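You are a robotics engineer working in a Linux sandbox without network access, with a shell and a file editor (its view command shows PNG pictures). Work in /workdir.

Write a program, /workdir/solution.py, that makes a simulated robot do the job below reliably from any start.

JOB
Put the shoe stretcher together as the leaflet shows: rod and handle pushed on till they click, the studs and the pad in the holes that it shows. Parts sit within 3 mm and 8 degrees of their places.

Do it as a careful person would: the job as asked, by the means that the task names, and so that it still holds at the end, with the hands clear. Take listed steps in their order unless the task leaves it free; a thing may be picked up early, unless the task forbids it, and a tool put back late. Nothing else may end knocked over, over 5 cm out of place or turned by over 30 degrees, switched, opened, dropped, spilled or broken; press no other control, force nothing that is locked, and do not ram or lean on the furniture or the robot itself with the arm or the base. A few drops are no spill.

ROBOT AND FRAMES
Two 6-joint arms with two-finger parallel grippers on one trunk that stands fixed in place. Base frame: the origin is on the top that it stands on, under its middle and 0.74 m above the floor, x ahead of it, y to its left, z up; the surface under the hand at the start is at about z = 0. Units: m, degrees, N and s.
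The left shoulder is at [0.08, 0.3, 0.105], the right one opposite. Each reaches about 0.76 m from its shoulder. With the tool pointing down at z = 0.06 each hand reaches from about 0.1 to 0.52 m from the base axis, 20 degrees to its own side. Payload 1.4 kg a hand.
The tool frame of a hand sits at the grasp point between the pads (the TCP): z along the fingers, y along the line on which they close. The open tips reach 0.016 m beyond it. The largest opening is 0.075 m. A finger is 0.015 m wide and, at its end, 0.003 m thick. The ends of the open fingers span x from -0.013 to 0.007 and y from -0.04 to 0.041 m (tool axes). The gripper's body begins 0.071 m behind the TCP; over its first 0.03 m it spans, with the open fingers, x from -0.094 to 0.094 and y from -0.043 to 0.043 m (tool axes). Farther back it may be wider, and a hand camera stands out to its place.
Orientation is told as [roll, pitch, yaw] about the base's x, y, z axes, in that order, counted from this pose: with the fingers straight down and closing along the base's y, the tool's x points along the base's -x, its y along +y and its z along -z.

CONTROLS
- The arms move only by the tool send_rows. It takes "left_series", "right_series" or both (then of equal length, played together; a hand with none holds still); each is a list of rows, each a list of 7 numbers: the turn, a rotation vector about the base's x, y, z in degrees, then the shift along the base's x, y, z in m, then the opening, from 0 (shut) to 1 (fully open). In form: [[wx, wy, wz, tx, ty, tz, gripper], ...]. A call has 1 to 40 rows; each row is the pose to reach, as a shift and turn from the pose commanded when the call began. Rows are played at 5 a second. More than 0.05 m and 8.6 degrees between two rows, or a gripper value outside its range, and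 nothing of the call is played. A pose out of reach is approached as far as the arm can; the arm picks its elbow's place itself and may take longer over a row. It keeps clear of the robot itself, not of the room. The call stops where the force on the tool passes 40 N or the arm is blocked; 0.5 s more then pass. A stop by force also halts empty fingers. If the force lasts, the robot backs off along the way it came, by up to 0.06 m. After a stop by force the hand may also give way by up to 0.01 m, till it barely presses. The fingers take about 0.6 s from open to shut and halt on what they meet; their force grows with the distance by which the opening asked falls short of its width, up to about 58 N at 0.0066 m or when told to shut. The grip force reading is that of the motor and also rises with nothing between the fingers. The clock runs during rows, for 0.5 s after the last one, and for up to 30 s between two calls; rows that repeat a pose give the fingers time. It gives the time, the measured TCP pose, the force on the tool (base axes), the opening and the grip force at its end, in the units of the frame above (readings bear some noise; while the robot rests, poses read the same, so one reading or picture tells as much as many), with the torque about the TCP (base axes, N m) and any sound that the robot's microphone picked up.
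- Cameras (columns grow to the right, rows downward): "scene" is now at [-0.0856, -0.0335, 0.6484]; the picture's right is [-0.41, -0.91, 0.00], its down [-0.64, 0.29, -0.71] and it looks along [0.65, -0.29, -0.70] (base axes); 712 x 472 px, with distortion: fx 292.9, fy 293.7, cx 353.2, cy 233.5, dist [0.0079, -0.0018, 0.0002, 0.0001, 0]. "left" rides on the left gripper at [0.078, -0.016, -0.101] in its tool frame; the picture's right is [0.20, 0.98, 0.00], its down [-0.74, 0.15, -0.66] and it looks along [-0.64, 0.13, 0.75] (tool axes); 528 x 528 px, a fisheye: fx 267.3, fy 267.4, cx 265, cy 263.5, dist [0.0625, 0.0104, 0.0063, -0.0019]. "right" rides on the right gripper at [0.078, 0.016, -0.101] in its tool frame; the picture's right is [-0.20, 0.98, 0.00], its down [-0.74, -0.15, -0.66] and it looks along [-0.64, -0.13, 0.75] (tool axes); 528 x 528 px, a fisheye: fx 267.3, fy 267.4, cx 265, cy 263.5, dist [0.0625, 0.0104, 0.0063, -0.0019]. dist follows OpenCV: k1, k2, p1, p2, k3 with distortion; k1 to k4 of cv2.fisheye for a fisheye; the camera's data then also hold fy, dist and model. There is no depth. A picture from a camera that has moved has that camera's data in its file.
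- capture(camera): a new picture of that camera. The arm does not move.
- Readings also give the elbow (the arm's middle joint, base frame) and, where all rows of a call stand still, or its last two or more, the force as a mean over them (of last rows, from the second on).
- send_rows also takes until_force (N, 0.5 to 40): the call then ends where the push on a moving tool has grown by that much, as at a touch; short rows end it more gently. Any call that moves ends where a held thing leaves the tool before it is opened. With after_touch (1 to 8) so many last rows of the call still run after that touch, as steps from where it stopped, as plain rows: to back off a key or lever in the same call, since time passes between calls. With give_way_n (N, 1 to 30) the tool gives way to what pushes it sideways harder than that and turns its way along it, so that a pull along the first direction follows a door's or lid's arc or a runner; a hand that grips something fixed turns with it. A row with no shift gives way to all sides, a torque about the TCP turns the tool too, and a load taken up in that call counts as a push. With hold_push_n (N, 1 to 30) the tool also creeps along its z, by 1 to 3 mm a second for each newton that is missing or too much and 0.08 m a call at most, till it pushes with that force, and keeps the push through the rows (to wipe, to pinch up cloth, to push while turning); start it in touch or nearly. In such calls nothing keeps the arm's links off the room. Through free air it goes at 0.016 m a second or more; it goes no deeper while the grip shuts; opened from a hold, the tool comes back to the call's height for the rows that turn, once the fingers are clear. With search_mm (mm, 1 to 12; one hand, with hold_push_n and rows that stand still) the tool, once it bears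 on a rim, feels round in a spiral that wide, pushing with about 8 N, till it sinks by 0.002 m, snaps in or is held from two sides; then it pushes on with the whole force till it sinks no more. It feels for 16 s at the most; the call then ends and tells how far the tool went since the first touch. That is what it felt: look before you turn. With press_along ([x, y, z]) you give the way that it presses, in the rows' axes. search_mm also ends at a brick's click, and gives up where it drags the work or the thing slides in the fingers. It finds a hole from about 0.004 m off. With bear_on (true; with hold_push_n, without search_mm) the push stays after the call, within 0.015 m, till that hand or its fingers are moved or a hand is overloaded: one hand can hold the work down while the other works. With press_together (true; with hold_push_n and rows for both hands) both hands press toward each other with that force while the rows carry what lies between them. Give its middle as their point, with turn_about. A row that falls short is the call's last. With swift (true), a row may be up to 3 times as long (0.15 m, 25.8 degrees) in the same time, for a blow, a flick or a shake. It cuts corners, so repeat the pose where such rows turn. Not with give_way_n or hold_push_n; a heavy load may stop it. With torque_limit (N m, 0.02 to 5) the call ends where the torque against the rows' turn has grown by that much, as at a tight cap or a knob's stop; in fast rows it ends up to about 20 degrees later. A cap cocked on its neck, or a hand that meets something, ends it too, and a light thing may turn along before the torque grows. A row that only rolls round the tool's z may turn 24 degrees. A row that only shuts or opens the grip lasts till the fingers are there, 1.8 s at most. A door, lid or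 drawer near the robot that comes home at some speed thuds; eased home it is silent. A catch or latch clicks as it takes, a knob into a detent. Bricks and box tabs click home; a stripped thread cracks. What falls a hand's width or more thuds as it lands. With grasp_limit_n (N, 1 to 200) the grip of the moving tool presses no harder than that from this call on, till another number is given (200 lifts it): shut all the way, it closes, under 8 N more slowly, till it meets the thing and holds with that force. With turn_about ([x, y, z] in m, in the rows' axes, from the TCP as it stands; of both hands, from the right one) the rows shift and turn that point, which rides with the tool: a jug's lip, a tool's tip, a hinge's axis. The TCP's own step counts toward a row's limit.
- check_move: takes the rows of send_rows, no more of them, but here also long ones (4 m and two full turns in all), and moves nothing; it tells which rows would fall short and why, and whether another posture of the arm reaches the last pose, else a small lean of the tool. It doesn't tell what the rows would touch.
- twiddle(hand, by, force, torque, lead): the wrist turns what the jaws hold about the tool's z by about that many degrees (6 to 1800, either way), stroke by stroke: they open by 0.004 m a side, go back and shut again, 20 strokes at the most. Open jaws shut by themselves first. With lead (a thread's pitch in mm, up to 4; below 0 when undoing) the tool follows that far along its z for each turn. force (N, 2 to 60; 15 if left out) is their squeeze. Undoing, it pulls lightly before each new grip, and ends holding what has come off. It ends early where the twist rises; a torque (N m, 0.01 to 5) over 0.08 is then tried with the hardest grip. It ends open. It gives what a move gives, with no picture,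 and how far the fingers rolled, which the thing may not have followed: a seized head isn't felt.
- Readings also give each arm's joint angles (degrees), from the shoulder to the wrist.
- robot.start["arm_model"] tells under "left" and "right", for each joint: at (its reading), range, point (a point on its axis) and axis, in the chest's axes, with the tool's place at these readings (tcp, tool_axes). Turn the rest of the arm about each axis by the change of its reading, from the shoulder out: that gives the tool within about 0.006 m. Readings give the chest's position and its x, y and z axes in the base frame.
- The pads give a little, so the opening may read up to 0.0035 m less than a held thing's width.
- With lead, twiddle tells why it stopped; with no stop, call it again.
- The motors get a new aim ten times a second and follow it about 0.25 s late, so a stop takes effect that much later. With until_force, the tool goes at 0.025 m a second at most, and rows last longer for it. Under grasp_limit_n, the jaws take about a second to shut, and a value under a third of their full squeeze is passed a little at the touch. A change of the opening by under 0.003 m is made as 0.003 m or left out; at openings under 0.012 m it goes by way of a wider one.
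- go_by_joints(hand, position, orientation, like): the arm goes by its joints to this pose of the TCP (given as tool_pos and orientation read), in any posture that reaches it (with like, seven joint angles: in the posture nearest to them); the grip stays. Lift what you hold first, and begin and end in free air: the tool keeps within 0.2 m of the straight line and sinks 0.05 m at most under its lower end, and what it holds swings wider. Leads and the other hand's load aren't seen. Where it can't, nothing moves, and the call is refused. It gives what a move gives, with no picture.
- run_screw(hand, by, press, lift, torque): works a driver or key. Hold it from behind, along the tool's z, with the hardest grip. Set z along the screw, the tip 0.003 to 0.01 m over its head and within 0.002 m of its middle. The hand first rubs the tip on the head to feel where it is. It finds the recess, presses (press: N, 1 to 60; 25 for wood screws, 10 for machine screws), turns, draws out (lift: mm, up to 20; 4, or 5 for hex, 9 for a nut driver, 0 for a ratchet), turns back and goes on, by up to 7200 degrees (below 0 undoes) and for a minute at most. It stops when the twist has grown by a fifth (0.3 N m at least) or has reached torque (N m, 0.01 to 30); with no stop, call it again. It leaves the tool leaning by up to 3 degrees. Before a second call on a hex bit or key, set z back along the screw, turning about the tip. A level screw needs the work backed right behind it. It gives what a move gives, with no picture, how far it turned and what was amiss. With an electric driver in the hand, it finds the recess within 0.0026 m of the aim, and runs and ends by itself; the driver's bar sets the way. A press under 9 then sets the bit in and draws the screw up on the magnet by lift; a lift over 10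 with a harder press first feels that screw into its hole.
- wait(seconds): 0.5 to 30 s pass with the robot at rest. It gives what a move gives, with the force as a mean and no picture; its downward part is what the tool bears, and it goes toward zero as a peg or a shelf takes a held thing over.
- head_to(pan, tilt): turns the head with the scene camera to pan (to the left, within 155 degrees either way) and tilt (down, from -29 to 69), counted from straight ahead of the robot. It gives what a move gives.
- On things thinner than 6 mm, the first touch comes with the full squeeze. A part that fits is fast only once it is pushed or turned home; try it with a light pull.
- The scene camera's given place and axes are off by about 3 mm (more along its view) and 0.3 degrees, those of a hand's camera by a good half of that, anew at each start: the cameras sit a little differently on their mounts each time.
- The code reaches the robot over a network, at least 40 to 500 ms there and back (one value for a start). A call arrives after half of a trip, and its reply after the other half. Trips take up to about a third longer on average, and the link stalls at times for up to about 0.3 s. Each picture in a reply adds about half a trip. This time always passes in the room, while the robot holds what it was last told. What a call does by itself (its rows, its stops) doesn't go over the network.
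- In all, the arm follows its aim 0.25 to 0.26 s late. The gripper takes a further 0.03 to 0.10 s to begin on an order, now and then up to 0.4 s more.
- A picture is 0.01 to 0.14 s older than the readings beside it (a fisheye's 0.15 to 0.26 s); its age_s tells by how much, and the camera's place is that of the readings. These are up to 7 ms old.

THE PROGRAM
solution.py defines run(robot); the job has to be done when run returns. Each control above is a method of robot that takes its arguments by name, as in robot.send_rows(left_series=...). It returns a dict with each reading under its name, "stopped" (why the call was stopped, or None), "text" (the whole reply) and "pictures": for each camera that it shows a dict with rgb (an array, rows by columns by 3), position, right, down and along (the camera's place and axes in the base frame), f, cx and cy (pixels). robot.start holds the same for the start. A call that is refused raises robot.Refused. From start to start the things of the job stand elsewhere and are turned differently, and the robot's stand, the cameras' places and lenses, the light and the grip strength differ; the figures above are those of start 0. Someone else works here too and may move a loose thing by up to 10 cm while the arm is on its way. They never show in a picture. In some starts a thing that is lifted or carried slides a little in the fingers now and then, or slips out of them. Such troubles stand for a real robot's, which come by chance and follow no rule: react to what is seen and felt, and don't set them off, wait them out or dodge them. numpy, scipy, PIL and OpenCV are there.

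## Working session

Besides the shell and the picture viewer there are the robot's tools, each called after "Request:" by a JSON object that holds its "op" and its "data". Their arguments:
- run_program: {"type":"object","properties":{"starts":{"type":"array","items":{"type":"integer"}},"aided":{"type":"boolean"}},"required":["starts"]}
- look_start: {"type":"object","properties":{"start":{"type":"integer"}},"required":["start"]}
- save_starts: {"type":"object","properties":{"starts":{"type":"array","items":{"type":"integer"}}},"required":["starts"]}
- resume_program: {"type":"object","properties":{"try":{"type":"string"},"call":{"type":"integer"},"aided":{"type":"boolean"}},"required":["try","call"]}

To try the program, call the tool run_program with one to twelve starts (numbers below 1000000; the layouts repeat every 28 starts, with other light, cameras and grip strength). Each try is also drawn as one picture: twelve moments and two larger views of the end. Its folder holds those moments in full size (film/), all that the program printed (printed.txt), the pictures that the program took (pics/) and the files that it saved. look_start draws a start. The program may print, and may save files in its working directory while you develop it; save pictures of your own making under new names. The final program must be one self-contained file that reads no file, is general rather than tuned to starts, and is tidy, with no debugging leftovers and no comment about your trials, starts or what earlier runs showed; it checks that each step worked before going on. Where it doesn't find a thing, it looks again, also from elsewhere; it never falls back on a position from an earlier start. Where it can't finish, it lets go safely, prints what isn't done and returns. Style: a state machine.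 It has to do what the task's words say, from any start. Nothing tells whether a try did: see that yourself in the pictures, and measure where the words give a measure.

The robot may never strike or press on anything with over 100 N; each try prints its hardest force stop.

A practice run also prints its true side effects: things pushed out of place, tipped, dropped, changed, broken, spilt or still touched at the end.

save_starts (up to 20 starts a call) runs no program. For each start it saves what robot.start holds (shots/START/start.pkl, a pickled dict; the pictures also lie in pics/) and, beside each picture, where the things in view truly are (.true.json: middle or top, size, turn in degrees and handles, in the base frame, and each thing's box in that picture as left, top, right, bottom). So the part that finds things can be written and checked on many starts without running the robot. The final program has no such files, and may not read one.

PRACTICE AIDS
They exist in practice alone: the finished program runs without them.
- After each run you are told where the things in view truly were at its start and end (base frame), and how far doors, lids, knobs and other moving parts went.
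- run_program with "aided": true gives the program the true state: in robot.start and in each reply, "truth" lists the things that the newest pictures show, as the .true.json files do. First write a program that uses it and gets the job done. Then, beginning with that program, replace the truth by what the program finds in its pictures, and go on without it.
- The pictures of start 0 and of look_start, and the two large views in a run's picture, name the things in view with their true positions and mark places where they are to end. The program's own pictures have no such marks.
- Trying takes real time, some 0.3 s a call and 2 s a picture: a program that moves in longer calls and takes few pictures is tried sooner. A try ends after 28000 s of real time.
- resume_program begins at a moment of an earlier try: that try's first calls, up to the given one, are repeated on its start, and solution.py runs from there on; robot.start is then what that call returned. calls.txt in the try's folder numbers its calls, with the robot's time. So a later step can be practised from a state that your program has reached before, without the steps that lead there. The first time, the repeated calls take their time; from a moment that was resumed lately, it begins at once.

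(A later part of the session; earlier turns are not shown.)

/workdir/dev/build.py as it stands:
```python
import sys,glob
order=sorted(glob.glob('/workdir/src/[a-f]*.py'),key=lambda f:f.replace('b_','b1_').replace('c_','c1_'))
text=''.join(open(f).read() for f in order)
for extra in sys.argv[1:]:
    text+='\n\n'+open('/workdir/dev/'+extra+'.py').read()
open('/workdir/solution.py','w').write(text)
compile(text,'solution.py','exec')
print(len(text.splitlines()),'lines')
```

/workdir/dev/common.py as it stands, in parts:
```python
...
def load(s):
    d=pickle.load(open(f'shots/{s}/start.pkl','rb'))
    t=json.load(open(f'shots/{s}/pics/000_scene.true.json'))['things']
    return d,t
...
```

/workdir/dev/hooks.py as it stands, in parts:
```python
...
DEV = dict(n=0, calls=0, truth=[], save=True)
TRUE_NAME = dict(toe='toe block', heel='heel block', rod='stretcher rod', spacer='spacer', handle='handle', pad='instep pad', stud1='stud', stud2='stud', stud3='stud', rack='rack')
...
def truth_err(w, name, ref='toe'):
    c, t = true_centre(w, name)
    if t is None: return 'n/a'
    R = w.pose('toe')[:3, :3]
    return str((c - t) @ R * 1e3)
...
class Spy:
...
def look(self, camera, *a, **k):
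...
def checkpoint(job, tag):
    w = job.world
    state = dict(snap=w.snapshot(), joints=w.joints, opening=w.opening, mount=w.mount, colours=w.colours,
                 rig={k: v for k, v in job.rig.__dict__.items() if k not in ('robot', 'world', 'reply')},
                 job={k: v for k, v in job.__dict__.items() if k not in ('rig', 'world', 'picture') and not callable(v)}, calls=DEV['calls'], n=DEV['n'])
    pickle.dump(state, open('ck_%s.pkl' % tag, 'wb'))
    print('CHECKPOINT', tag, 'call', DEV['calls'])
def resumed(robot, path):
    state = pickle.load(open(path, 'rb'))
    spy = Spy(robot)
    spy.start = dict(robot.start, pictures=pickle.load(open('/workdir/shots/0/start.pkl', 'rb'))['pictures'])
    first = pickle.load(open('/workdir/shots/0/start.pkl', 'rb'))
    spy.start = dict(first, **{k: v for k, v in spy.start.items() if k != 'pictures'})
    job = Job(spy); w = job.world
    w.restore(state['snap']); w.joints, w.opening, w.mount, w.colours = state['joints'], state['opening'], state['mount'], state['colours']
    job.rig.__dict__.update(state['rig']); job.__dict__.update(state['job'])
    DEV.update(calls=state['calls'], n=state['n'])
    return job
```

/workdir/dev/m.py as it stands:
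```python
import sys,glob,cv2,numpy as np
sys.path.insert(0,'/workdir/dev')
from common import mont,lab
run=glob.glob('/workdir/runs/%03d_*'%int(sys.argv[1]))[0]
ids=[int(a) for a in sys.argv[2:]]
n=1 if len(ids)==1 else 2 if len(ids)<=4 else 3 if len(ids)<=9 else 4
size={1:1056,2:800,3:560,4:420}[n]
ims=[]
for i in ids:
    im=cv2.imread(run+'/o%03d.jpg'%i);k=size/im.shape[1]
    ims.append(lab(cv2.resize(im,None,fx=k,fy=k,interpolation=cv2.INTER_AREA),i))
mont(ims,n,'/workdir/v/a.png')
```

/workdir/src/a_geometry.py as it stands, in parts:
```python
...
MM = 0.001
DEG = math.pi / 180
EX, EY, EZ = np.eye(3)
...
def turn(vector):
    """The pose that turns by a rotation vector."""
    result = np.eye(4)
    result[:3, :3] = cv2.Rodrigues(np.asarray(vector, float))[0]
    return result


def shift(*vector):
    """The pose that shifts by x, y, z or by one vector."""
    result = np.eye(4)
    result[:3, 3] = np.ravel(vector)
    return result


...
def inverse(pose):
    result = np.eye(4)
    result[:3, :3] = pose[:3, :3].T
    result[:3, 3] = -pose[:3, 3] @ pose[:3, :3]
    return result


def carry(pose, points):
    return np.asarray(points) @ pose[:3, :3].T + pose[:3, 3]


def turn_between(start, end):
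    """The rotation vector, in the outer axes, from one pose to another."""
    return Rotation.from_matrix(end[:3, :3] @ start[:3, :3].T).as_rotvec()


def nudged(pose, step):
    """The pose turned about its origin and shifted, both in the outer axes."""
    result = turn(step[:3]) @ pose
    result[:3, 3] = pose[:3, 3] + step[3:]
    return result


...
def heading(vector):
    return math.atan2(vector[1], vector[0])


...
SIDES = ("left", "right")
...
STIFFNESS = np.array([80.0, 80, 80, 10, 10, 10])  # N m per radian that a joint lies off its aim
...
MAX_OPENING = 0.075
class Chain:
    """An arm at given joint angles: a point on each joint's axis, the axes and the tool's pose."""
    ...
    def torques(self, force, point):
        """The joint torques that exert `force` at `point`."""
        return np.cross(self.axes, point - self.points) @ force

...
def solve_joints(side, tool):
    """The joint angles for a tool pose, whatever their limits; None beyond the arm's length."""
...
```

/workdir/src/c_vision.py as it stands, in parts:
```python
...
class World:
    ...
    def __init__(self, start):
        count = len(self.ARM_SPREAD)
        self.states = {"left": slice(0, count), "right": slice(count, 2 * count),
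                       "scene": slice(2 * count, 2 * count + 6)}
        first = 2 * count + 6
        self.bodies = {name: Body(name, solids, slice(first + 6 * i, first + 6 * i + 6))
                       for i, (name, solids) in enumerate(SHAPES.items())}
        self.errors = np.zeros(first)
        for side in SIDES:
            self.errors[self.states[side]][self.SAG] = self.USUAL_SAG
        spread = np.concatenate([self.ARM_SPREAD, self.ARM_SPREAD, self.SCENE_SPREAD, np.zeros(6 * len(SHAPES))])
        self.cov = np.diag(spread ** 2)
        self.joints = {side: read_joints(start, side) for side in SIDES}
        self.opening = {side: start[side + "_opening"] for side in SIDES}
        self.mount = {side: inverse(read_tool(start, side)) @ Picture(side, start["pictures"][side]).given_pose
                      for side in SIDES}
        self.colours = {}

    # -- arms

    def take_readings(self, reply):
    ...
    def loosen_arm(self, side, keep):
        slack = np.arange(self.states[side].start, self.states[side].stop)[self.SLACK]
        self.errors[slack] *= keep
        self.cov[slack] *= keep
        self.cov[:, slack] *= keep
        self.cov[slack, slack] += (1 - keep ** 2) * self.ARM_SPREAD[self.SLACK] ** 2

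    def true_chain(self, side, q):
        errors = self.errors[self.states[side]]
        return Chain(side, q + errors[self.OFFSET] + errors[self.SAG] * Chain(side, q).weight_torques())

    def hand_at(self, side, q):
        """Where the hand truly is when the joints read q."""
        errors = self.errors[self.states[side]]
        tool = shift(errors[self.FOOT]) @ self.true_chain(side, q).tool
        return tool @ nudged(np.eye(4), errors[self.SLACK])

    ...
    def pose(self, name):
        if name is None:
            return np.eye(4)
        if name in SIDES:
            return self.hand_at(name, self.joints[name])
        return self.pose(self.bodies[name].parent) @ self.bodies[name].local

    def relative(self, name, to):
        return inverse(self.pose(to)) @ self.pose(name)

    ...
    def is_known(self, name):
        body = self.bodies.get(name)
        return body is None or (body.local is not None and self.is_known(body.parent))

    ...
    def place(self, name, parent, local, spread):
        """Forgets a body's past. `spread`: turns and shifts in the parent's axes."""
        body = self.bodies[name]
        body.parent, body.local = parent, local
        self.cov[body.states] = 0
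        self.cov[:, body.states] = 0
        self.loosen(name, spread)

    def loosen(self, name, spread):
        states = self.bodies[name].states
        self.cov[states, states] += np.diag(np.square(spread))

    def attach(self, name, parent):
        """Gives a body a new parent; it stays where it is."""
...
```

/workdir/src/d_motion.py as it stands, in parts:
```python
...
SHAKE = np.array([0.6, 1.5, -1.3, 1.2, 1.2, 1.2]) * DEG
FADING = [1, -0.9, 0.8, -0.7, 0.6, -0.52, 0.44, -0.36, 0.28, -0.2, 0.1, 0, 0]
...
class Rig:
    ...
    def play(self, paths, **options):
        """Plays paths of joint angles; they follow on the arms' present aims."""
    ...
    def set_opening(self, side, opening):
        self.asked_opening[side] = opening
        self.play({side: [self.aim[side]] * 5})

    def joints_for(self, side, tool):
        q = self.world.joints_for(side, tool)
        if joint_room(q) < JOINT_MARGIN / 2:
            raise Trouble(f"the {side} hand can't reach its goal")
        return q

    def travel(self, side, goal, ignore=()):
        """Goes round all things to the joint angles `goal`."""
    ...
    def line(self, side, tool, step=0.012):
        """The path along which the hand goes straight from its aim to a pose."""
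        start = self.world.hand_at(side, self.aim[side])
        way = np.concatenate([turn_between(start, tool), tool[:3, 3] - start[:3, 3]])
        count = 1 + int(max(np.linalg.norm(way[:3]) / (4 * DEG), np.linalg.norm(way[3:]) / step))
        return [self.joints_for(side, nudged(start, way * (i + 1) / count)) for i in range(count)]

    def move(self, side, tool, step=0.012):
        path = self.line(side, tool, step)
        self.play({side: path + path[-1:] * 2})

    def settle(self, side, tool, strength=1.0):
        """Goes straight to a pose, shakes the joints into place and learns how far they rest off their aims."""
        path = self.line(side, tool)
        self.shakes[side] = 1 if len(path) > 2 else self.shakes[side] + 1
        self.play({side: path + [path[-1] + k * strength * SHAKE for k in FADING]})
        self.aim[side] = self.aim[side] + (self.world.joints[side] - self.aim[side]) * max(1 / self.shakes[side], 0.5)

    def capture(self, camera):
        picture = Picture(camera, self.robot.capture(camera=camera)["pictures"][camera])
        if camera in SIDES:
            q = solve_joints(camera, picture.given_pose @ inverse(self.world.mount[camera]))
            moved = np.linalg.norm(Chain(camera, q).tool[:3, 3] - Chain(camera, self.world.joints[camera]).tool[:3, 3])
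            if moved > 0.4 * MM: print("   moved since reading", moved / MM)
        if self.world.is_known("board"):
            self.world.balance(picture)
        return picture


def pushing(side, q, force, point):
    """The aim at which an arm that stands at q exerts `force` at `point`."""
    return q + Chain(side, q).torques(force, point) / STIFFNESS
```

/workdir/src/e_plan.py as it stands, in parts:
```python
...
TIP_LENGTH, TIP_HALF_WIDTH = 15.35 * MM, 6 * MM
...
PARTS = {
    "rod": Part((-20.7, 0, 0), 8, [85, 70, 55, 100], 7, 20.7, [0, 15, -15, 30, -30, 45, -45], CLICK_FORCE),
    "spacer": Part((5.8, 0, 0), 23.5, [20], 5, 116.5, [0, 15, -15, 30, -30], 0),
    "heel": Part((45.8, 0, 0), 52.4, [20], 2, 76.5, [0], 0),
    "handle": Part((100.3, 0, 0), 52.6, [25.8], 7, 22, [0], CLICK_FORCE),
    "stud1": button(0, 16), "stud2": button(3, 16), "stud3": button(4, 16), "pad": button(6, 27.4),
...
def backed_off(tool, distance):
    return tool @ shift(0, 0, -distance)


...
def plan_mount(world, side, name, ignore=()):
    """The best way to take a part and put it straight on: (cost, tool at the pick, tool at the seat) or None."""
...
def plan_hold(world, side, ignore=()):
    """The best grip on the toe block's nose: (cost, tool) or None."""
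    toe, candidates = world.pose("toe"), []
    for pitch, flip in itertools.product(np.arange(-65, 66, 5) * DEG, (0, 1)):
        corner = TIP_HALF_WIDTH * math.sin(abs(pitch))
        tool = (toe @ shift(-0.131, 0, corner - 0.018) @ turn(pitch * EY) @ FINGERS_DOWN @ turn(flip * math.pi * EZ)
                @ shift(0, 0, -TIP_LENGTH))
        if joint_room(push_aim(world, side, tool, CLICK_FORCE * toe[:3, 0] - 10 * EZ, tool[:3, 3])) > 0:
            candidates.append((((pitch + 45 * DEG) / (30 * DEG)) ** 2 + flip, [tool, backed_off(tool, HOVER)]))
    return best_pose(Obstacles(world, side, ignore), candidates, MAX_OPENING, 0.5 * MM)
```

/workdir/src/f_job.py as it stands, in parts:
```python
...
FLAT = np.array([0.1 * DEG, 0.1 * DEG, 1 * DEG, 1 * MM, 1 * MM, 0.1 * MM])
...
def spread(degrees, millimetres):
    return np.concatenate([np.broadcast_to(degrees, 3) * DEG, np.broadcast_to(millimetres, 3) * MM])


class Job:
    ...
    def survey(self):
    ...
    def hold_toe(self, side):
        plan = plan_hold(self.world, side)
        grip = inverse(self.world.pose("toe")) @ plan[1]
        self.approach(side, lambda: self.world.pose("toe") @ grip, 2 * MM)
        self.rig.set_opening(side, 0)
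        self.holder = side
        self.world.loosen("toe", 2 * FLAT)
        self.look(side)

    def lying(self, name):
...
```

```bash
cd /workdir && python3 - <<'E'
p='/workdir/src/d_motion.py'
s=open(p).read()
a=s.index("        if camera in SIDES:\n            q = solve_joints(camera");b=s.index('        if self.world.is_known("board"):')
s=s[:a]+"""        if camera in SIDES:
            self.world.learn_mount(picture)
"""+s[b:]
s=s.replace("""    def capture(self, camera):""","""    def glide(self, side, tool, step=1.5 * MM, strength=0.8):
        \"\"\"Goes slowly straight to a pose; the shaking keeps the joints from sticking and parts from jamming.\"\"\"
        path = self.line(side, tool, step)
        shaken = [q + (-1) ** (len(path) - i) * strength * SHAKE for i, q in enumerate(path)]
        self.play({side: shaken + [path[-1] + k * strength * SHAKE for k in FADING[2:]]})

    def capture(self, camera):""")
open(p,'w').write(s)
p='/workdir/src/c_vision.py'
s=open(p).read()
s=s.replace("""        self.colours = {}

    # -- arms
""","""        self.mount_readings = {side: 0 for side in SIDES}
        self.colours = {}

    # -- arms

    def learn_mount(self, picture):
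        \"\"\"Averages the readings of a camera's place on its hand.\"\"\"
        side = picture.camera
        self.mount_readings[side] += 1
        old, new = self.mount[side], inverse(Chain(side, self.joints[side]).tool) @ picture.given_pose
        step = np.concatenate([turn_between(old, new), new[:3, 3] - old[:3, 3]])
        self.mount[side] = nudged(old, step / self.mount_readings[side])
""")
open(p,'w').write(s)
p='/workdir/src/e_plan.py'
s=open(p).read()
s=s.replace("tool = (toe @ shift(-0.131, 0, corner - 0.018) @","tool = (toe @ shift(-0.139, 0, corner - 0.020) @")
open(p,'w').write(s)
p='/workdir/src/f_job.py'
s=open(p).read()
s=s.replace("""        self.rig.set_opening(side, 0)
        self.holder = side
        self.world.loosen("toe", 2 * FLAT)
        self.look(side)
""","""        self.rig.set_opening(side, 0.056)
        self.rig.glide(side, self.world.pose("toe") @ shift(0.006, 0, 0) @ grip)
        q = self.rig.aim[side]
        tips = carry(self.world.hand_at(side, q), TIP_LENGTH * EZ)
        self.rig.play({side: [pushing(side, q, -12 * k * EZ, tips) for k in (0.1, 0.2, 0.3, 0.5, 0.7, 1, 1, 1)]})
        self.holder = side
        self.world.loosen("toe", 2 * FLAT)
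        self.look(side)
""")
open(p,'w').write(s)
p='/workdir/dev/hooks.py'
s=open(p).read()
s=s.replace("colours=w.colours,\n","colours=w.colours, mr=w.mount_readings,\n").replace("    job.rig.__dict__.update","    w.mount_readings = state['mr']\n    job.rig.__dict__.update")
open(p,'w').write(s)
E
cat > dev/xl.py <<'E'
def seat_error(w, name):
    rel = inverse(w.pose('toe') @ PARTS[name].seat) @ w.pose(name)
    return 'at %s tilt %s' % (rel[:3, 3] / MM, rel[1:3, 0] / DEG)
def goal_for(job, side, name, x, z=0, y=0):
    w = job.world
    seat = w.pose('toe') @ PARTS[name].seat @ shift(x, y, z)
    tool = seat @ job.grip
    part = tool @ w.relative(name, side)
    fix = turn(np.cross(part[:3, 0], seat[:3, 0]))
    return shift(seat[:3, 3]) @ fix @ shift(-part[:3, 3]) @ tool
def report(job, name, tag=''):
    w = job.world
    print(tag, seat_error(w, name), 'err', truth_err(w, name), 'toe', truth_err(w, 'toe'), 'toe on board', w.relative('toe', 'board')[:3, 3] / MM, '%.1f' % (heading(w.relative('toe', 'board')[:3, 0]) / DEG), 'F', job.rig.reply['right_ft_force'], job.rig.reply['left_ft_force'])
E
cat > dev/x1.py <<'E'
def run(robot):
    job = Job(Spy(robot)); w = job.world; rig = job.rig
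    job.survey()
    job.hold_toe('left')
    print('hold', w.opening['left'], truth_err(w, 'toe'), w.relative('left', 'toe')[:3, 3] / MM)
    checkpoint(job, 'held')
    cost, pick, mount = plan_mount(w, 'right', 'rod')
    job.grip = inverse(w.pose('toe') @ PARTS['rod'].seat) @ mount
    job.pick('right', 'rod', pick)
    goal = lambda *a: goal_for(job, 'right', 'rod', *a)
    rig.travel('right', rig.joints_for('right', goal(.04, .025)))
    job.look('right'); report(job, 'rod')
    for x in (.030, .025, .025):
        rig.settle('right', goal(x))
        job.look('right'); report(job, 'rod')
    checkpoint(job, 'aligned')
    for x in (.016, .008, -.002):
        rig.glide('right', goal(x))
        w.loosen('toe', .5 * FLAT); w.loosen('rod', spread(.3, .2))
        job.look('right'); report(job, 'rod', x)
    checkpoint(job, 'entered')
E
python3 dev/build.py hooks xl x1
```

```text
1407 lines
```

Request:
{"op": "run_program", "data": {"starts": [6], "aided": true}}

```text
start 6: the program ran to its end; ended at 88 s after 40 calls; force stops 0; side effects: ss board is still touched; ss rod is still touched; picture: runs/012_start6/film.png
truly, at the start (base frame, m): stretcher toe block middle [0.351, -0.082, 0.031], turned 127.0 degrees; length spacer middle [0.45, -0.378, 0.035], turned -45.0 degrees; stretcher heel block middle [0.65, -0.306, 0.032], turned 9.0 degrees; bunion stud middle [0.156, -0.113, 0.032], turned -45.0 degrees; bunion stud middle [0.19, -0.147, 0.032], turned -45.0 degrees; bunion stud middle [0.223, -0.181, 0.032], turned -45.0 degrees; instep pad middle [0.216, -0.088, 0.032], turned -45.0 degrees; stretcher rod middle [0.344, -0.272, 0.033], turned -135.0 degrees; parts rack middle [0.361, -0.276, 0.021], turned -45.0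 degrees; shoe stretcher project board middle [0.424, -0.212, 0.005], turned -45.0 degrees; shoe stretcher leaflet middle [0.611, -0.002, 0.133], turned -45.0 degrees
truly, at the end (base frame, m): stretcher toe block middle [0.349, -0.081, 0.031], turned -46.0 degrees; length spacer middle [0.45, -0.378, 0.035], turned -45.0 degrees; stretcher heel block middle [0.65, -0.306, 0.032], turned 9.0 degrees; bunion stud middle [0.156, -0.113, 0.032], turned -45.0 degrees; bunion stud middle [0.19, -0.147, 0.032], turned -45.0 degrees; bunion stud middle [0.224, -0.181, 0.032], turned -45.0 degrees; instep pad middle [0.216, -0.088, 0.032], turned -45.0 degrees; stretcher rod middle [0.438, -0.173, 0.036], turned -125.0 degrees; shoe stretcher project board middle [0.424, -0.212, 0.005], turned -45.0 degrees; parts rack middle [0.361, -0.276, 0.021], turned -45.0 degrees; shoe stretcher leaflet middle [0.611, -0.002, 0.133], turned -45.0 degrees
95/147 rack 0.94/110 leaflet 0.81/27 toe 1.00/33 heel 0.58/65 rod 0.68/114 spacer 0.79/24 right 0.99/88
  look 9 [21] right board 0.99/130 rack 1.00/101 leaflet 0.68/19 toe 1.00/26 heel 0.59/59 rod 0.66/126 spacer 0.78/23 right 0.94/88
  look 10 [23] right board 0.86/123 rack 1.00/101 leaflet 0.33/9 heel 0.61/57 rod 0.51/140 spacer 0.87/15 right 0.76/88
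   approach miss [-0.1 -0.6 -0.7] [-0.2  0.2 -0.4]
   closed 0.0068 49.5
  look 11 [26] right board 0.98/135 rack 1.00/109 leaflet 1.00/17 toe 1.00/20 heel 0.66/62 rod 0.72/112
  look 12 [28] right board 1.00/111 rack 0.00/70 leaflet 1.00/64 toe 0.43/14 heel 0.93/28 rod 0.50/111 spacer 0.85/39
 at [40.1 -0.4 25.4] tilt [0.  0.6] err [ 1.4 -5.1 -1.8] toe [ 0.7 -6.8 -0.4] toe on board [-66.   40.3  23.8] 0.7 F [-2.6, -0.8, -1.3] [0.6, 0.1, 11.3]
  look 13 [30] right board 1.00/104 rack 0.00/52 leaflet 1.00/63 toe 0.94/106 heel 1.00/7 rod 0.50/111 spacer 0.82/28
 at [30.2  0.7 -2.3] tilt [ 0.1 -0.3] err [ 2.2 -5.  -3. ] toe [ 0.8 -6.6 -0.4] toe on board [-65.8  40.4  23.7] 0.5 F [2.2, 0.9, 0.4] [-0.1, 0.1, 11.4]
  look 14 [32] right board 1.00/105 rack 0.00/55 leaflet 1.00/63 toe 0.65/77 heel 1.00/7 rod 0.54/111 spacer 0.86/29
 at [24.2 -0.2 -0.1] tilt [ 0.1 -0.3] err [ 1.3 -5.2 -2.8] toe [ 0.9 -6.6 -0.3] toe on board [-65.7  40.4  23.7] 0.4 F [0.5, 0.4, -0.8] [0.3, -0.3, 11.3]
  look 15 [34] right board 1.00/105 rack 0.00/55 leaflet 1.00/63 toe 0.73/77 heel 1.00/8 rod 0.50/110 spacer 0.87/30
 at [24.8 -0.5  0.2] tilt [ 0.2 -0.3] err [ 1.9 -5.6 -3.5] toe [ 0.9 -6.5 -0.3] toe on board [-65.7  40.4  23.6] 0.3 F [2.3, 0.0, 0.3] [0.5, 0.6, 11.8]
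CHECKPOINT aligned call 34
  look 16 [36] right board 1.00/105 rack 0.00/57 leaflet 1.00/65 toe 0.72/72 heel 1.00/8 rod 0.44/156 spacer 0.83/24
0.016 at [15.7 -0.4 -0.4] tilt [ 0.2 -0.2] err [ 1.5 -5.6 -3. ] toe [ 1.1 -6.5 -0.3] toe on board [-65.6  40.4  23.7] 0.2 F [0.9, -0.2, 0.0] [-0.3, 0.4, 11.6]
  look 17 [38] right board 1.00/105 rack 0.00/60 leaflet 1.00/65 toe 0.85/72 heel 1.00/6 rod 0.50/137 spacer 0.78/23
0.008 at [ 8.9 -0.6 -0.8] tilt [ 0.3 -0.2] err [ 1.6 -5.4 -3.3] toe [ 1.  -7.2 -0.3] toe on board [-65.7  39.4  23.7] 0.1 F [-0.1, -0.9, -1.0] [-0.3, -1.1, 11.8]
  look 18 [40] right board 1.00/104 rack 0.00/62 leaflet 1.00/65 toe 0.99/68 heel 1.00/6 rod 0.51/104 spacer 0.89/19
-0.002 at [ 2.  -0.4 -0.9] tilt [0.1 0.4] err [ 2.3 -5.1 -3.7] toe [ 1.4 -6.8 -0.3] toe on board [-67.5  39.1  23.7] 0.0 F [0.2, 0.0, -1.0] [-0.9, -0.3, 11.4]
CHECKPOINT entered call 40
```

```bash
cd /workdir && python3 dev/m.py 12 6 10 15 18; head -20 runs/012_start6/printed.txt; python3 - <<'E'
import pickle
for i in (10,11,12,15,16,17,18):
    p=pickle.load(open('/workdir/runs/012_start6/p%03d.pkl'%i,'rb'))
    print(i,[ {k:v for k,v in t.items() if k not in('box','name')} for t in p['reply']['truth'] if 'rod' in t['name'] or 'toe' in t['name']])
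E
```

```text
  look 1 [2] scene board 0.64/171 rack 1.00/59 leaflet 0.96/69 toe 1.00/61 heel 0.71/7 rod 0.85/41 spacer 0.70/10 stud1 1.00/9 stud2 1.00/10 stud3 1.00/10 pad 1.00/16
  look 2 [4] left board 0.98/129 rack 0.04/45 leaflet 0.22/50 toe 0.85/144 heel 0.72/36 rod 0.75/40 spacer 0.83/6 stud1 0.95/20 stud2 0.78/23 pad 1.00/44 left 0.94/104
  look 3 [6] left board 0.98/136 rack 0.00/40 leaflet 0.33/43 toe 0.70/150 heel 0.76/29 rod 0.59/37 stud1 0.90/21 stud2 0.75/24 pad 0.96/48 left 0.95/104
  look 4 [8] left board 0.98/136 rack 0.20/30 leaflet 0.14/35 toe 0.45/115 heel 1.00/17 rod 0.36/33 handle 0.57/7 stud1 0.62/13 stud2 0.60/25 pad 0.90/52 left 0.97/104
  look 5 [10] left board 1.00/130 rack 0.11/38 leaflet 0.06/32 toe 0.50/120 rod 0.44/32 handle 1.00/6 stud2 0.14/7 pad 0.91/55 left 0.96/104
   approach miss [0.7 0.4 0.6] [-0.2 -0.   0.1]
  look 6 [14] left board 0.98/130 rack 0.00/38 leaflet 0.06/17 toe 0.23/94 rod 0.67/45 stud2 0.17/6 pad 0.71/56
hold 0.0561 [ 1.  -6.9 -0.3] [-149.3    4.    -7.6]
CHECKPOINT held call 14
  look 7 [17] right board 0.88/160 rack 0.95/111 leaflet 0.58/36 toe 0.83/46 heel 0.58/69 rod 0.81/101 spacer 0.94/16 right 1.00/88
  look 8 [19] right board 0.95/147 rack 0.94/110 leaflet 0.81/27 toe 1.00/33 heel 0.58/65 rod 0.68/114 spacer 0.79/24 right 0.99/88
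  look 9 [21] right board 0.99/130 rack 1.00/101 leaflet 0.68/19 toe 1.00/26 heel 0.59/59 rod 0.66/126 spacer 0.78/23 right 0.94/88
  look 10 [23] right board 0.86/123 rack 1.00/101 leaflet 0.33/9 heel 0.61/57 rod 0.51/140 spacer 0.87/15 right 0.76/88
   approach miss [-0.1 -0.6 -0.7] [-0.2  0.2 -0.4]
   closed 0.0068 49.5
  look 11 [26] right board 0.98/135 rack 1.00/109 leaflet 1.00/17 toe 1.00/20 heel 0.66/62 rod 0.72/112
  look 12 [28] right board 1.00/111 rack 0.00/70 leaflet 1.00/64 toe 0.43/14 heel 0.93/28 rod 0.50/111 spacer 0.85/39
 at [40.1 -0.4 25.4] tilt [0.  0.6] err [ 1.4 -5.1 -1.8] toe [ 0.7 -6.8 -0.4] toe on board [-66.   40.3  23.8] 0.7 F [-2.6, -0.8, -1.3] [0.6, 0.1, 11.3]
  look 13 [30] right board 1.00/104 rack 0.00/52 leaflet 1.00/63 toe 0.94/106 heel 1.00/7 rod 0.50/111 spacer 0.82/28
 at [30.2  0.7 -2.3] tilt [ 0.1 -0.3] err [ 2.2 -5.  -3. ] toe [ 0.8 -6.6 -0.4] toe on board [-65.8  40.4  23.7] 0.5 F [2.2, 0.9, 0.4] [-0.1, 0.1, 11.4]
10 [{'centre': [0.351, -0.082, 0.031], 'size': [0.044, 0.078, 0.152], 'yaw': 144.0, 'tilt': 90, 'foot_top_z': [0.009, 0.053]}, {'centre': [0.344, -0.272, 0.033], 'size': [0.016, 0.016, 0.143], 'yaw': -135.0, 'tilt': 90, 'foot_top_z': [0.024, 0.042]}]
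11 [{'centre': [0.351, -0.082, 0.031], 'size': [0.044, 0.078, 0.152], 'yaw': 147.0, 'tilt': 90, 'foot_top_z': [0.009, 0.053]}, {'centre': [0.344, -0.272, 0.057], 'size': [0.016, 0.016, 0.143], 'yaw': -137.0, 'tilt': 90, 'foot_top_z': [0.047, 0.067]}]
12 [{'centre': [0.351, -0.082, 0.031], 'size': [0.044, 0.078, 0.152], 'yaw': 147.0, 'tilt': 90, 'foot_top_z': [0.009, 0.053]}, {'centre': [0.468, -0.2, 0.061], 'size': [0.016, 0.016, 0.143], 'yaw': -126.0, 'tilt': 88, 'foot_top_z': [0.05, 0.072]}]
15 [{'centre': [0.351, -0.082, 0.031], 'size': [0.044, 0.078, 0.152], 'yaw': 147.0, 'tilt': 90, 'foot_top_z': [0.009, 0.053]}, {'centre': [0.457, -0.189, 0.036], 'size': [0.016, 0.016, 0.143], 'yaw': -126.0, 'tilt': 88, 'foot_top_z': [0.024, 0.047]}]
16 [{'centre': [0.351, -0.082, 0.031], 'size': [0.044, 0.078, 0.152], 'yaw': 146.0, 'tilt': 90, 'foot_top_z': [0.009, 0.053]}, {'centre': [0.451, -0.183, 0.035], 'size': [0.016, 0.016, 0.143], 'yaw': -125.0, 'tilt': 88, 'foot_top_z': [0.024, 0.047]}]
17 [{'centre': [0.351, -0.082, 0.031], 'size': [0.044, 0.078, 0.152], 'yaw': 145.0, 'tilt': 90, 'foot_top_z': [0.009, 0.053]}, {'centre': [0.445, -0.179, 0.035], 'size': [0.016, 0.016, 0.143], 'yaw': -126.0, 'tilt': 88, 'foot_top_z': [0.024, 0.047]}]
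18 [{'centre': [0.349, -0.081, 0.031], 'size': [0.044, 0.078, 0.152], 'yaw': -46.0, 'tilt': 90, 'foot_top_z': [0.009, 0.054]}, {'centre': [0.438, -0.173, 0.036], 'size': [0.016, 0.016, 0.143], 'yaw': -125.0, 'tilt': 88, 'foot_top_z': [0.024, 0.048]}]
```

View /workdir/v/a.png

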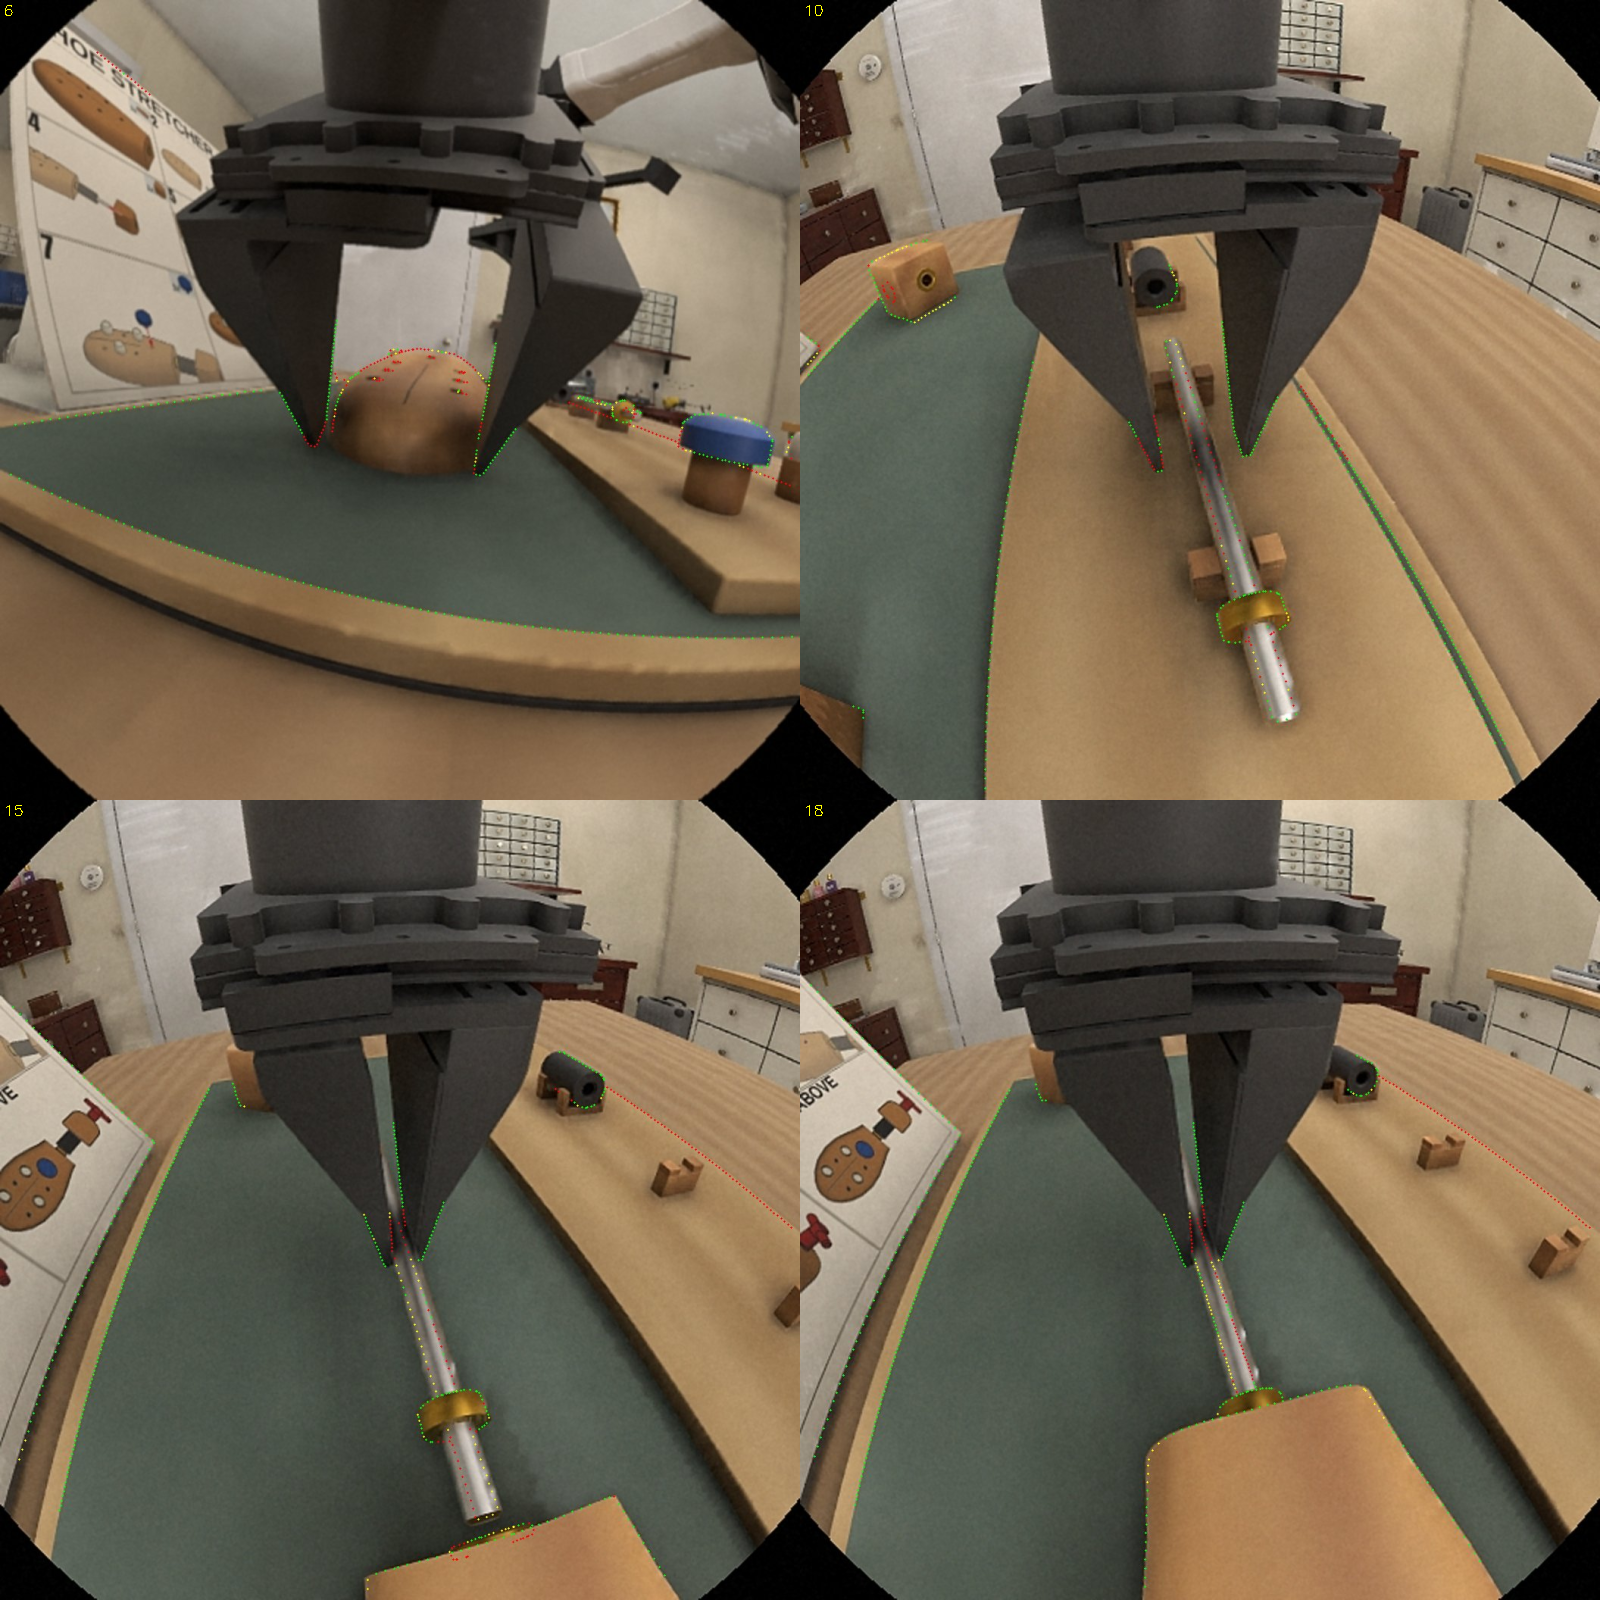

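```bash
cd /workdir && cat > dev/x2.py <<'E'
def run(robot):
    job = resumed(robot, '/workdir/runs/012_start6/ck_entered.pkl'); w = job.world; rig = job.rig
    q0 = dict(w.joints); axis = w.pose('toe')[:3, 0]; mouth = w.pose('toe')[:3, 3]
    tips = carry(w.pose('left'), TIP_LENGTH * EZ); t0 = {s: w.pose(s) for s in SIDES}
    rest = dict(rig.aim)
    def aims(f):
        return {'right': rest['right'] + w.true_chain('right', q0['right']).torques(-f * axis, mouth) / STIFFNESS,
                'left': rest['left'] + w.true_chain('left', q0['left']).torques(f * axis, tips) / STIFFNESS}
    f0 = 0
    for f in (3, 6, 9, 12, 15, 18, 21, 24, 27, 30, 15, 0):
        n = 1 + int(abs(f - f0) / 1.5)
        fs = list(np.linspace(f0, f, n + 1)[1:]) + [f]; f0 = f
        rig.play({s: [aims(k)[s] for k in fs] for s in SIDES})
        R = w.pose('toe')[:3, :3]
        print(f, *[x for s in ('right', 'left') for x in (s, (w.pose(s)[:3, 3] - t0[s][:3, 3]) @ R / MM, turn_between(t0[s], w.pose(s)) @ R / DEG, np.array(rig.reply[s + '_ft_force']) @ R)])
        if f in (12, 30, 0):
            w.loosen('toe', FLAT); w.loosen_arm('right', .3)
            job.look('right'); report(job, 'rod', f)
    checkpoint(job, 'pushed')
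E
python3 dev/build.py hooks xl x2
```

```text
1405 lines
```

Request:
{"op": "resume_program", "data": {"try": "012_start6", "call": 40, "aided": true}}

```text
start 6: the program ran to its end; ended at 114 s after 15 calls; force stops 0; side effects: ss board is still touched; ss toe is still touched; ss rod is still touched; picture: runs/013_start6/film.png
truly, at the start (base frame, m): stretcher toe block middle [0.351, -0.082, 0.031], turned 127.0 degrees; length spacer middle [0.45, -0.378, 0.035], turned -45.0 degrees; stretcher heel block middle [0.65, -0.306, 0.032], turned 9.0 degrees; bunion stud middle [0.156, -0.113, 0.032], turned -45.0 degrees; bunion stud middle [0.19, -0.147, 0.032], turned -45.0 degrees; bunion stud middle [0.223, -0.181, 0.032], turned -45.0 degrees; instep pad middle [0.216, -0.088, 0.032], turned -45.0 degrees; stretcher rod middle [0.344, -0.272, 0.033], turned -135.0 degrees; parts rack middle [0.361, -0.276, 0.021], turned -45.0 degrees; shoe stretcher project board middle [0.424, -0.212, 0.005], turned -45.0 degrees; shoe stretcher leaflet middle [0.611, -0.002, 0.133], turned -45.0 degrees
truly, at the end (base frame, m): stretcher toe block middle [0.344, -0.077, 0.032], turned -46.0 degrees; length spacer middle [0.45, -0.378, 0.035], turned -45.0 degrees; stretcher heel block middle [0.65, -0.306, 0.032], turned 9.0 degrees; bunion stud middle [0.156, -0.113, 0.032], turned -45.0 degrees; bunion stud middle [0.19, -0.147, 0.032], turned -45.0 degrees; bunion stud middle [0.224, -0.181, 0.032], turned -45.0 degrees; instep pad middle [0.216, -0.089, 0.032], turned -45.0 degrees; stretcher rod middle [0.431, -0.169, 0.036], turned -132.0 degrees; shoe stretcher project board middle [0.424, -0.212, 0.005], turned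 -45.0 degrees; parts rack middle [0.361, -0.276, 0.021], turned -45.0 degrees; shoe stretcher leaflet middle [0.611, -0.002, 0.133], turned -45.0 degrees
3 right [-5.3 -1.3 -0.4] [-0.2  1.3  0.3] [ 0.8 -1.1 -1.6] left [1.5 1.2 0.6] [ 0.1 -0.3  0.1] [-3.5 -0.2  9.9]
6 right [-6.7 -2.  -0.5] [-0.3  1.6  0.3] [ 5.6  2.1 -0.7] left [2.3 2.4 1. ] [ 0.2 -0.4  0.2] [-5.8  0.1 10.9]
9 right [-7.8 -2.2 -0.7] [-0.5  1.8  0.3] [ 7.1 -1.5 -2.4] left [3.2 3.2 1.9] [ 0.4 -0.6  0.4] [-9.9  0.8 10.1]
12 right [-9.3 -2.5 -0.4] [-0.6  2.1  0.4] [10.7 -0.9 -1.2] left [3.8 3.9 2.2] [ 0.6 -0.7  0.5] [-12.    2.    9.7]
  look 19 [45] right board 1.00/103 rack 0.00/66 leaflet 1.00/65 toe 0.47/58 rod 0.39/80 spacer 0.86/14
12 at [-4.1 -0.4  1.6] tilt [ 0.4 -1.1] err [ 0.6 -5.9 -3. ] toe [ 5.2 -9.5 -1.3] toe on board [-68.   36.4  23.7] -0.2 F [6.9, -8.2, -1.2] [-7.1, 9.9, 9.7]
15 right [-7.7 -3.8  1.4] [-0.6  1.7  0.1] [12.3 -0.3 -0.8] left [4.6 4.5 3. ] [ 0.8 -0.9  0.6] [-13.2   1.5  11.3]
18 right [-8.9 -3.9  1.5] [-0.7  1.9  0.2] [16.7  0.1 -0.1] left [5.3 5.2 3.2] [ 0.9 -1.1  0.6] [-16.    1.9   9.3]
   [48] send_rows stopped=None heard: snap ["left joints allow a turn about the tool's z of", "right joints allow a turn about the tool's z of", 'heard']
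21 right [-10.8  -4.2   1.3] [-0.7  2.3  0.1] [19.3  1.3 -0.9] left [6.1 5.9 3.8] [ 1.1 -1.3  0.8] [-18.8   1.3  10.3]
24 right [-12.1  -4.5   1.1] [-0.8  2.5  0.1] [21.  -0.5 -0.4] left [6.9 6.5 4.2] [ 1.1 -1.6  0.8] [-18.3   1.2   9.1]
27 right [-13.4  -4.5   1.1] [-0.9  2.8 -0. ] [23.5  1.  -0.5] left [7.7 7.4 4.8] [ 1.3 -1.7  0.8] [-25.5   2.2   7.7]
30 right [-14.4  -4.5   1.3] [-0.9  2.9 -0. ] [25.7 -0.9  0.5] left [8.7 7.9 5.2] [ 1.5 -1.9  0.7] [-29.1   2.5   9.8]
  look 20 [52] right board 1.00/101 rack 0.00/71 leaflet 0.64/66 toe 0.40/70 rod 0.27/66 spacer 0.56/9
30 at [-12.    0.5   5.5] tilt [ 0.  -2.5] err [-5.  -5.7 -1.8] toe [  6.9 -11.6  -1.3] toe on board [-68.3  34.4  23.8] 0.3 F [17.4, -18.9, 0.5] [-18.7, 22.5, 9.8]
15 right [-10.1  -4.    2.3] [-0.9  2.2 -0.3] [13.7  1.3  0.1] left [5.1 3.8 2.3] [ 0.9 -1.1  0.4] [-16.1   2.6  11.1]
0 right [-3.4 -2.8  1.7] [-0.6  1.  -0.7] [-1.4 -2.3 -2. ] left [ 0.7 -2.2 -0.7] [ 0.   0.2 -0.2] [ 1.  -0.1  9.3]
  look 21 [55] right board 1.00/102 rack 0.00/67 leaflet 1.00/64 toe 0.90/68 rod 0.42/102 spacer 1.00/13
0 at [ 0.5 -0.6  1. ] tilt [ 0.7 -1.3] err [ 3.8 -5.3 -3.6] toe [ 3.2 -6.  -1.2] toe on board [-72.4  37.7  23.9] -1.3 F [-2.6, -0.7, -2.0] [0.6, -0.8, 9.3]
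CHECKPOINT pushed call 55
```

```bash
cd /workdir && cat >> dev/xl.py <<'E'
def tr(name):
    return [{k: v for k, v in t.items() if k not in ('box', 'name', 'size')} for t in DEV['truth'] if TRUE_NAME[name] in t['name']]
def release(job, side, name, loose):
    w, rig = job.world, job.rig
    rig.set_opening(side, min(PARTS[name].width + .012, MAX_OPENING))
    w.attach(name, 'toe')
    rig.move(side, backed_off(w.pose(side), .04))
    w.place(name, 'toe', PARTS[name].seat if loose is None else w.bodies[name].local, spread(.5, [1, .3, .3]) if loose is None else loose)
    w.loosen('toe', 2 * FLAT)
    job.look(side); report(job, name, 'released'); print(tr(name), tr('toe'))
def fetch(job, side, name):
    w = job.world
    cost, pick, mount = plan_mount(w, side, name)
    job.grip = inverse(w.pose('toe') @ PARTS[name].seat @ shift(PARTS[name].short * EX)) @ mount
    job.pick(side, name, pick)
    print('picked', truth_err(w, name), tr(name))
def align(job, side, name):
    w, rig, e = job.world, job.rig, PARTS[name].entry
    goal = lambda *a: goal_for(job, side, name, *a)
    rig.travel(side, rig.joints_for(side, goal(e + .025) if PARTS[name].standing else goal(e + .02, .025)))
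    job.look(side); report(job, name)
    for x in (.010, .004, .004):
        rig.settle(side, goal(e + x))
        job.look(side); report(job, name); print(tr(name))
E
cat > dev/x3.py <<'E'
def run(robot):
    job = resumed(robot, '/workdir/runs/013_start6/ck_pushed.pkl'); w = job.world; rig = job.rig
    release(job, 'right', 'rod', None)
    checkpoint(job, 'rod')
    fetch(job, 'right', 'spacer')
    align(job, 'right', 'spacer')
    checkpoint(job, 'aligned')
    for x in (.108, .09, .05, 0):
        rig.glide('right', goal_for(job, 'right', 'spacer', x), .002)
        w.loosen('toe', FLAT)
        job.look('right'); report(job, 'spacer', x); print(tr('spacer'), tr('toe'))
    checkpoint(job, 'entered')
E
python3 dev/build.py hooks xl x3
```

```text
1422 lines
```

Request:
{"op": "resume_program", "data": {"try": "013_start6", "call": 55, "aided": true}}

```text
start 6: the program crashed; ended at 130 s after 9 calls; force stops 0; side effects: none; picture: runs/014_start6/film.png
truly, at the start (base frame, m): stretcher toe block middle [0.351, -0.082, 0.031], turned 127.0 degrees; length spacer middle [0.45, -0.378, 0.035], turned -45.0 degrees; stretcher heel block middle [0.65, -0.306, 0.032], turned 9.0 degrees; bunion stud middle [0.156, -0.113, 0.032], turned -45.0 degrees; bunion stud middle [0.19, -0.147, 0.032], turned -45.0 degrees; bunion stud middle [0.223, -0.181, 0.032], turned -45.0 degrees; instep pad middle [0.216, -0.088, 0.032], turned -45.0 degrees; stretcher rod middle [0.344, -0.272, 0.033], turned -135.0 degrees; parts rack middle [0.361, -0.276, 0.021], turned -45.0 degrees; shoe stretcher project board middle [0.424, -0.212, 0.005], turned -45.0 degrees; shoe stretcher leaflet middle [0.611, -0.002, 0.133], turned -45.0 degrees
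truly, at the end (base frame, m): stretcher toe block middle [0.35, -0.083, 0.031], turned 115.0 degrees; length spacer middle [0.45, -0.378, 0.035], turned -45.0 degrees; stretcher heel block middle [0.65, -0.306, 0.032], turned 9.0 degrees; bunion stud middle [0.156, -0.113, 0.032], turned -45.0 degrees; bunion stud middle [0.19, -0.147, 0.032], turned -45.0 degrees; bunion stud middle [0.224, -0.181, 0.032], turned -45.0 degrees; instep pad middle [0.216, -0.088, 0.032], turned -45.0 degrees; stretcher rod middle [0.437, -0.174, 0.033], turned -136.0 degrees; stretcher handle middle [0.54, -0.434, 0.034], turned 45.0 degrees; parts rack middle [0.361, -0.276, 0.021], turned -45.0 degrees; shoe stretcher project board middle [0.424, -0.212, 0.005], turned -45.0 degrees; shoe stretcher leaflet middle [0.611, -0.002, 0.133], turned -45.0 degrees
  look 22 [58] right board 1.00/116 rack 0.00/76 leaflet 1.00/69 toe 0.94/70 rod 0.97/129 spacer 0.78/9 right 0.99/87
released at [ 0.1  0.6 -0.1] tilt [-0.2 -0.1] err [ 2.2 -5.2 -0.4] toe [ 1.3 -6.6 -0.1] toe on board [-70.7  37.8  23.9] -1.3 F [0.9, -0.1, -1.9] [1.3, 0.4, 9.9]
[{'centre': [0.433, -0.171, 0.033], 'yaw': -137.0, 'tilt': 90, 'foot_top_z': [0.024, 0.042]}] [{'centre': [0.347, -0.079, 0.031], 'yaw': -53.0, 'tilt': 90, 'foot_top_z': [0.009, 0.053]}]
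CHECKPOINT rod call 58
  look 23 [61] right board 0.82/142 rack 0.88/107 heel 0.40/98 spacer 0.95/37 handle 0.97/35 right 0.98/113
  look 24 [63] right board 0.89/132 rack 0.91/104 heel 0.51/103 spacer 0.95/40 handle 1.00/36 right 0.99/111
   [64] send_rows stopped=stopped in row 6 (left hand): the held thing left the tool; the commanded pose is now the measured one stopped in row 6 (left hand): the held thing left the tool; the commanded pose is now the measured one ["right joints allow a turn about the tool's z of"]
Traceback (most recent call last):
  File "solution.py", line 1415, in run
    fetch(job, 'right', 'spacer')
    ~~~~~^^^^^^^^^^^^^^^^^^^^^^^^
  File "solution.py", line 1399, in fetch
    job.pick(side, name, pick)
    ~~~~~~~~^^^^^^^^^^^^^^^^^^
  File "solution.py", line 1289, in pick
    self.approach(side, lambda: self.lying(name) @ grip)
    ~~~~~~~~~~~~~^^^^^^^^^^^^^^^^^^^^^^^^^^^^^^^^^^^^^^^
  File "solution.py", line 1260, in approach
    rig.settle(side, backed_off(goal(), 0.018))
    ~~~~~~~~~~^^^^^^^^^^^^^^^^^^^^^^^^^^^^^^^^^
  File "solution.py", line 1042, in settle
    self.play({side: path + [path[-1] + k * strength * SHAKE for k in FADING]})
    ~~~~~~~~~^^^^^^^^^^^^^^^^^^^^^^^^^^^^^^^^^^^^^^^^^^^^^^^^^^^^^^^^^^^^^^^^^^
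  File "solution.py", line 1006, in play
    raise Trouble(f"a move was stopped: {self.reply['stopped']}")
<run_path>.Trouble: a move was stopped: stopped in row 6 (left hand): the held thing left the tool; the commanded pose is now the measured one
```

```bash
cd /workdir && cat >> dev/xl.py <<'E'
def unhold(job):
    w, rig, side = job.world, job.rig, job.holder
    rig.set_opening(side, MAX_OPENING)
    q = w.joints[side]
    rig.play({side: list(np.linspace(rig.aim[side], q, 5)[1:])})
    rig.move(side, shift(.02 * EZ) @ backed_off(w.pose(side), .05))
    job.holder = None
E
sed -i "s/    release(job, 'right', 'rod', None)/    unhold(job)\n    release(job, 'right', 'rod', None)/" dev/x3.py
python3 dev/build.py hooks xl x3
```

```text
1430 lines
```

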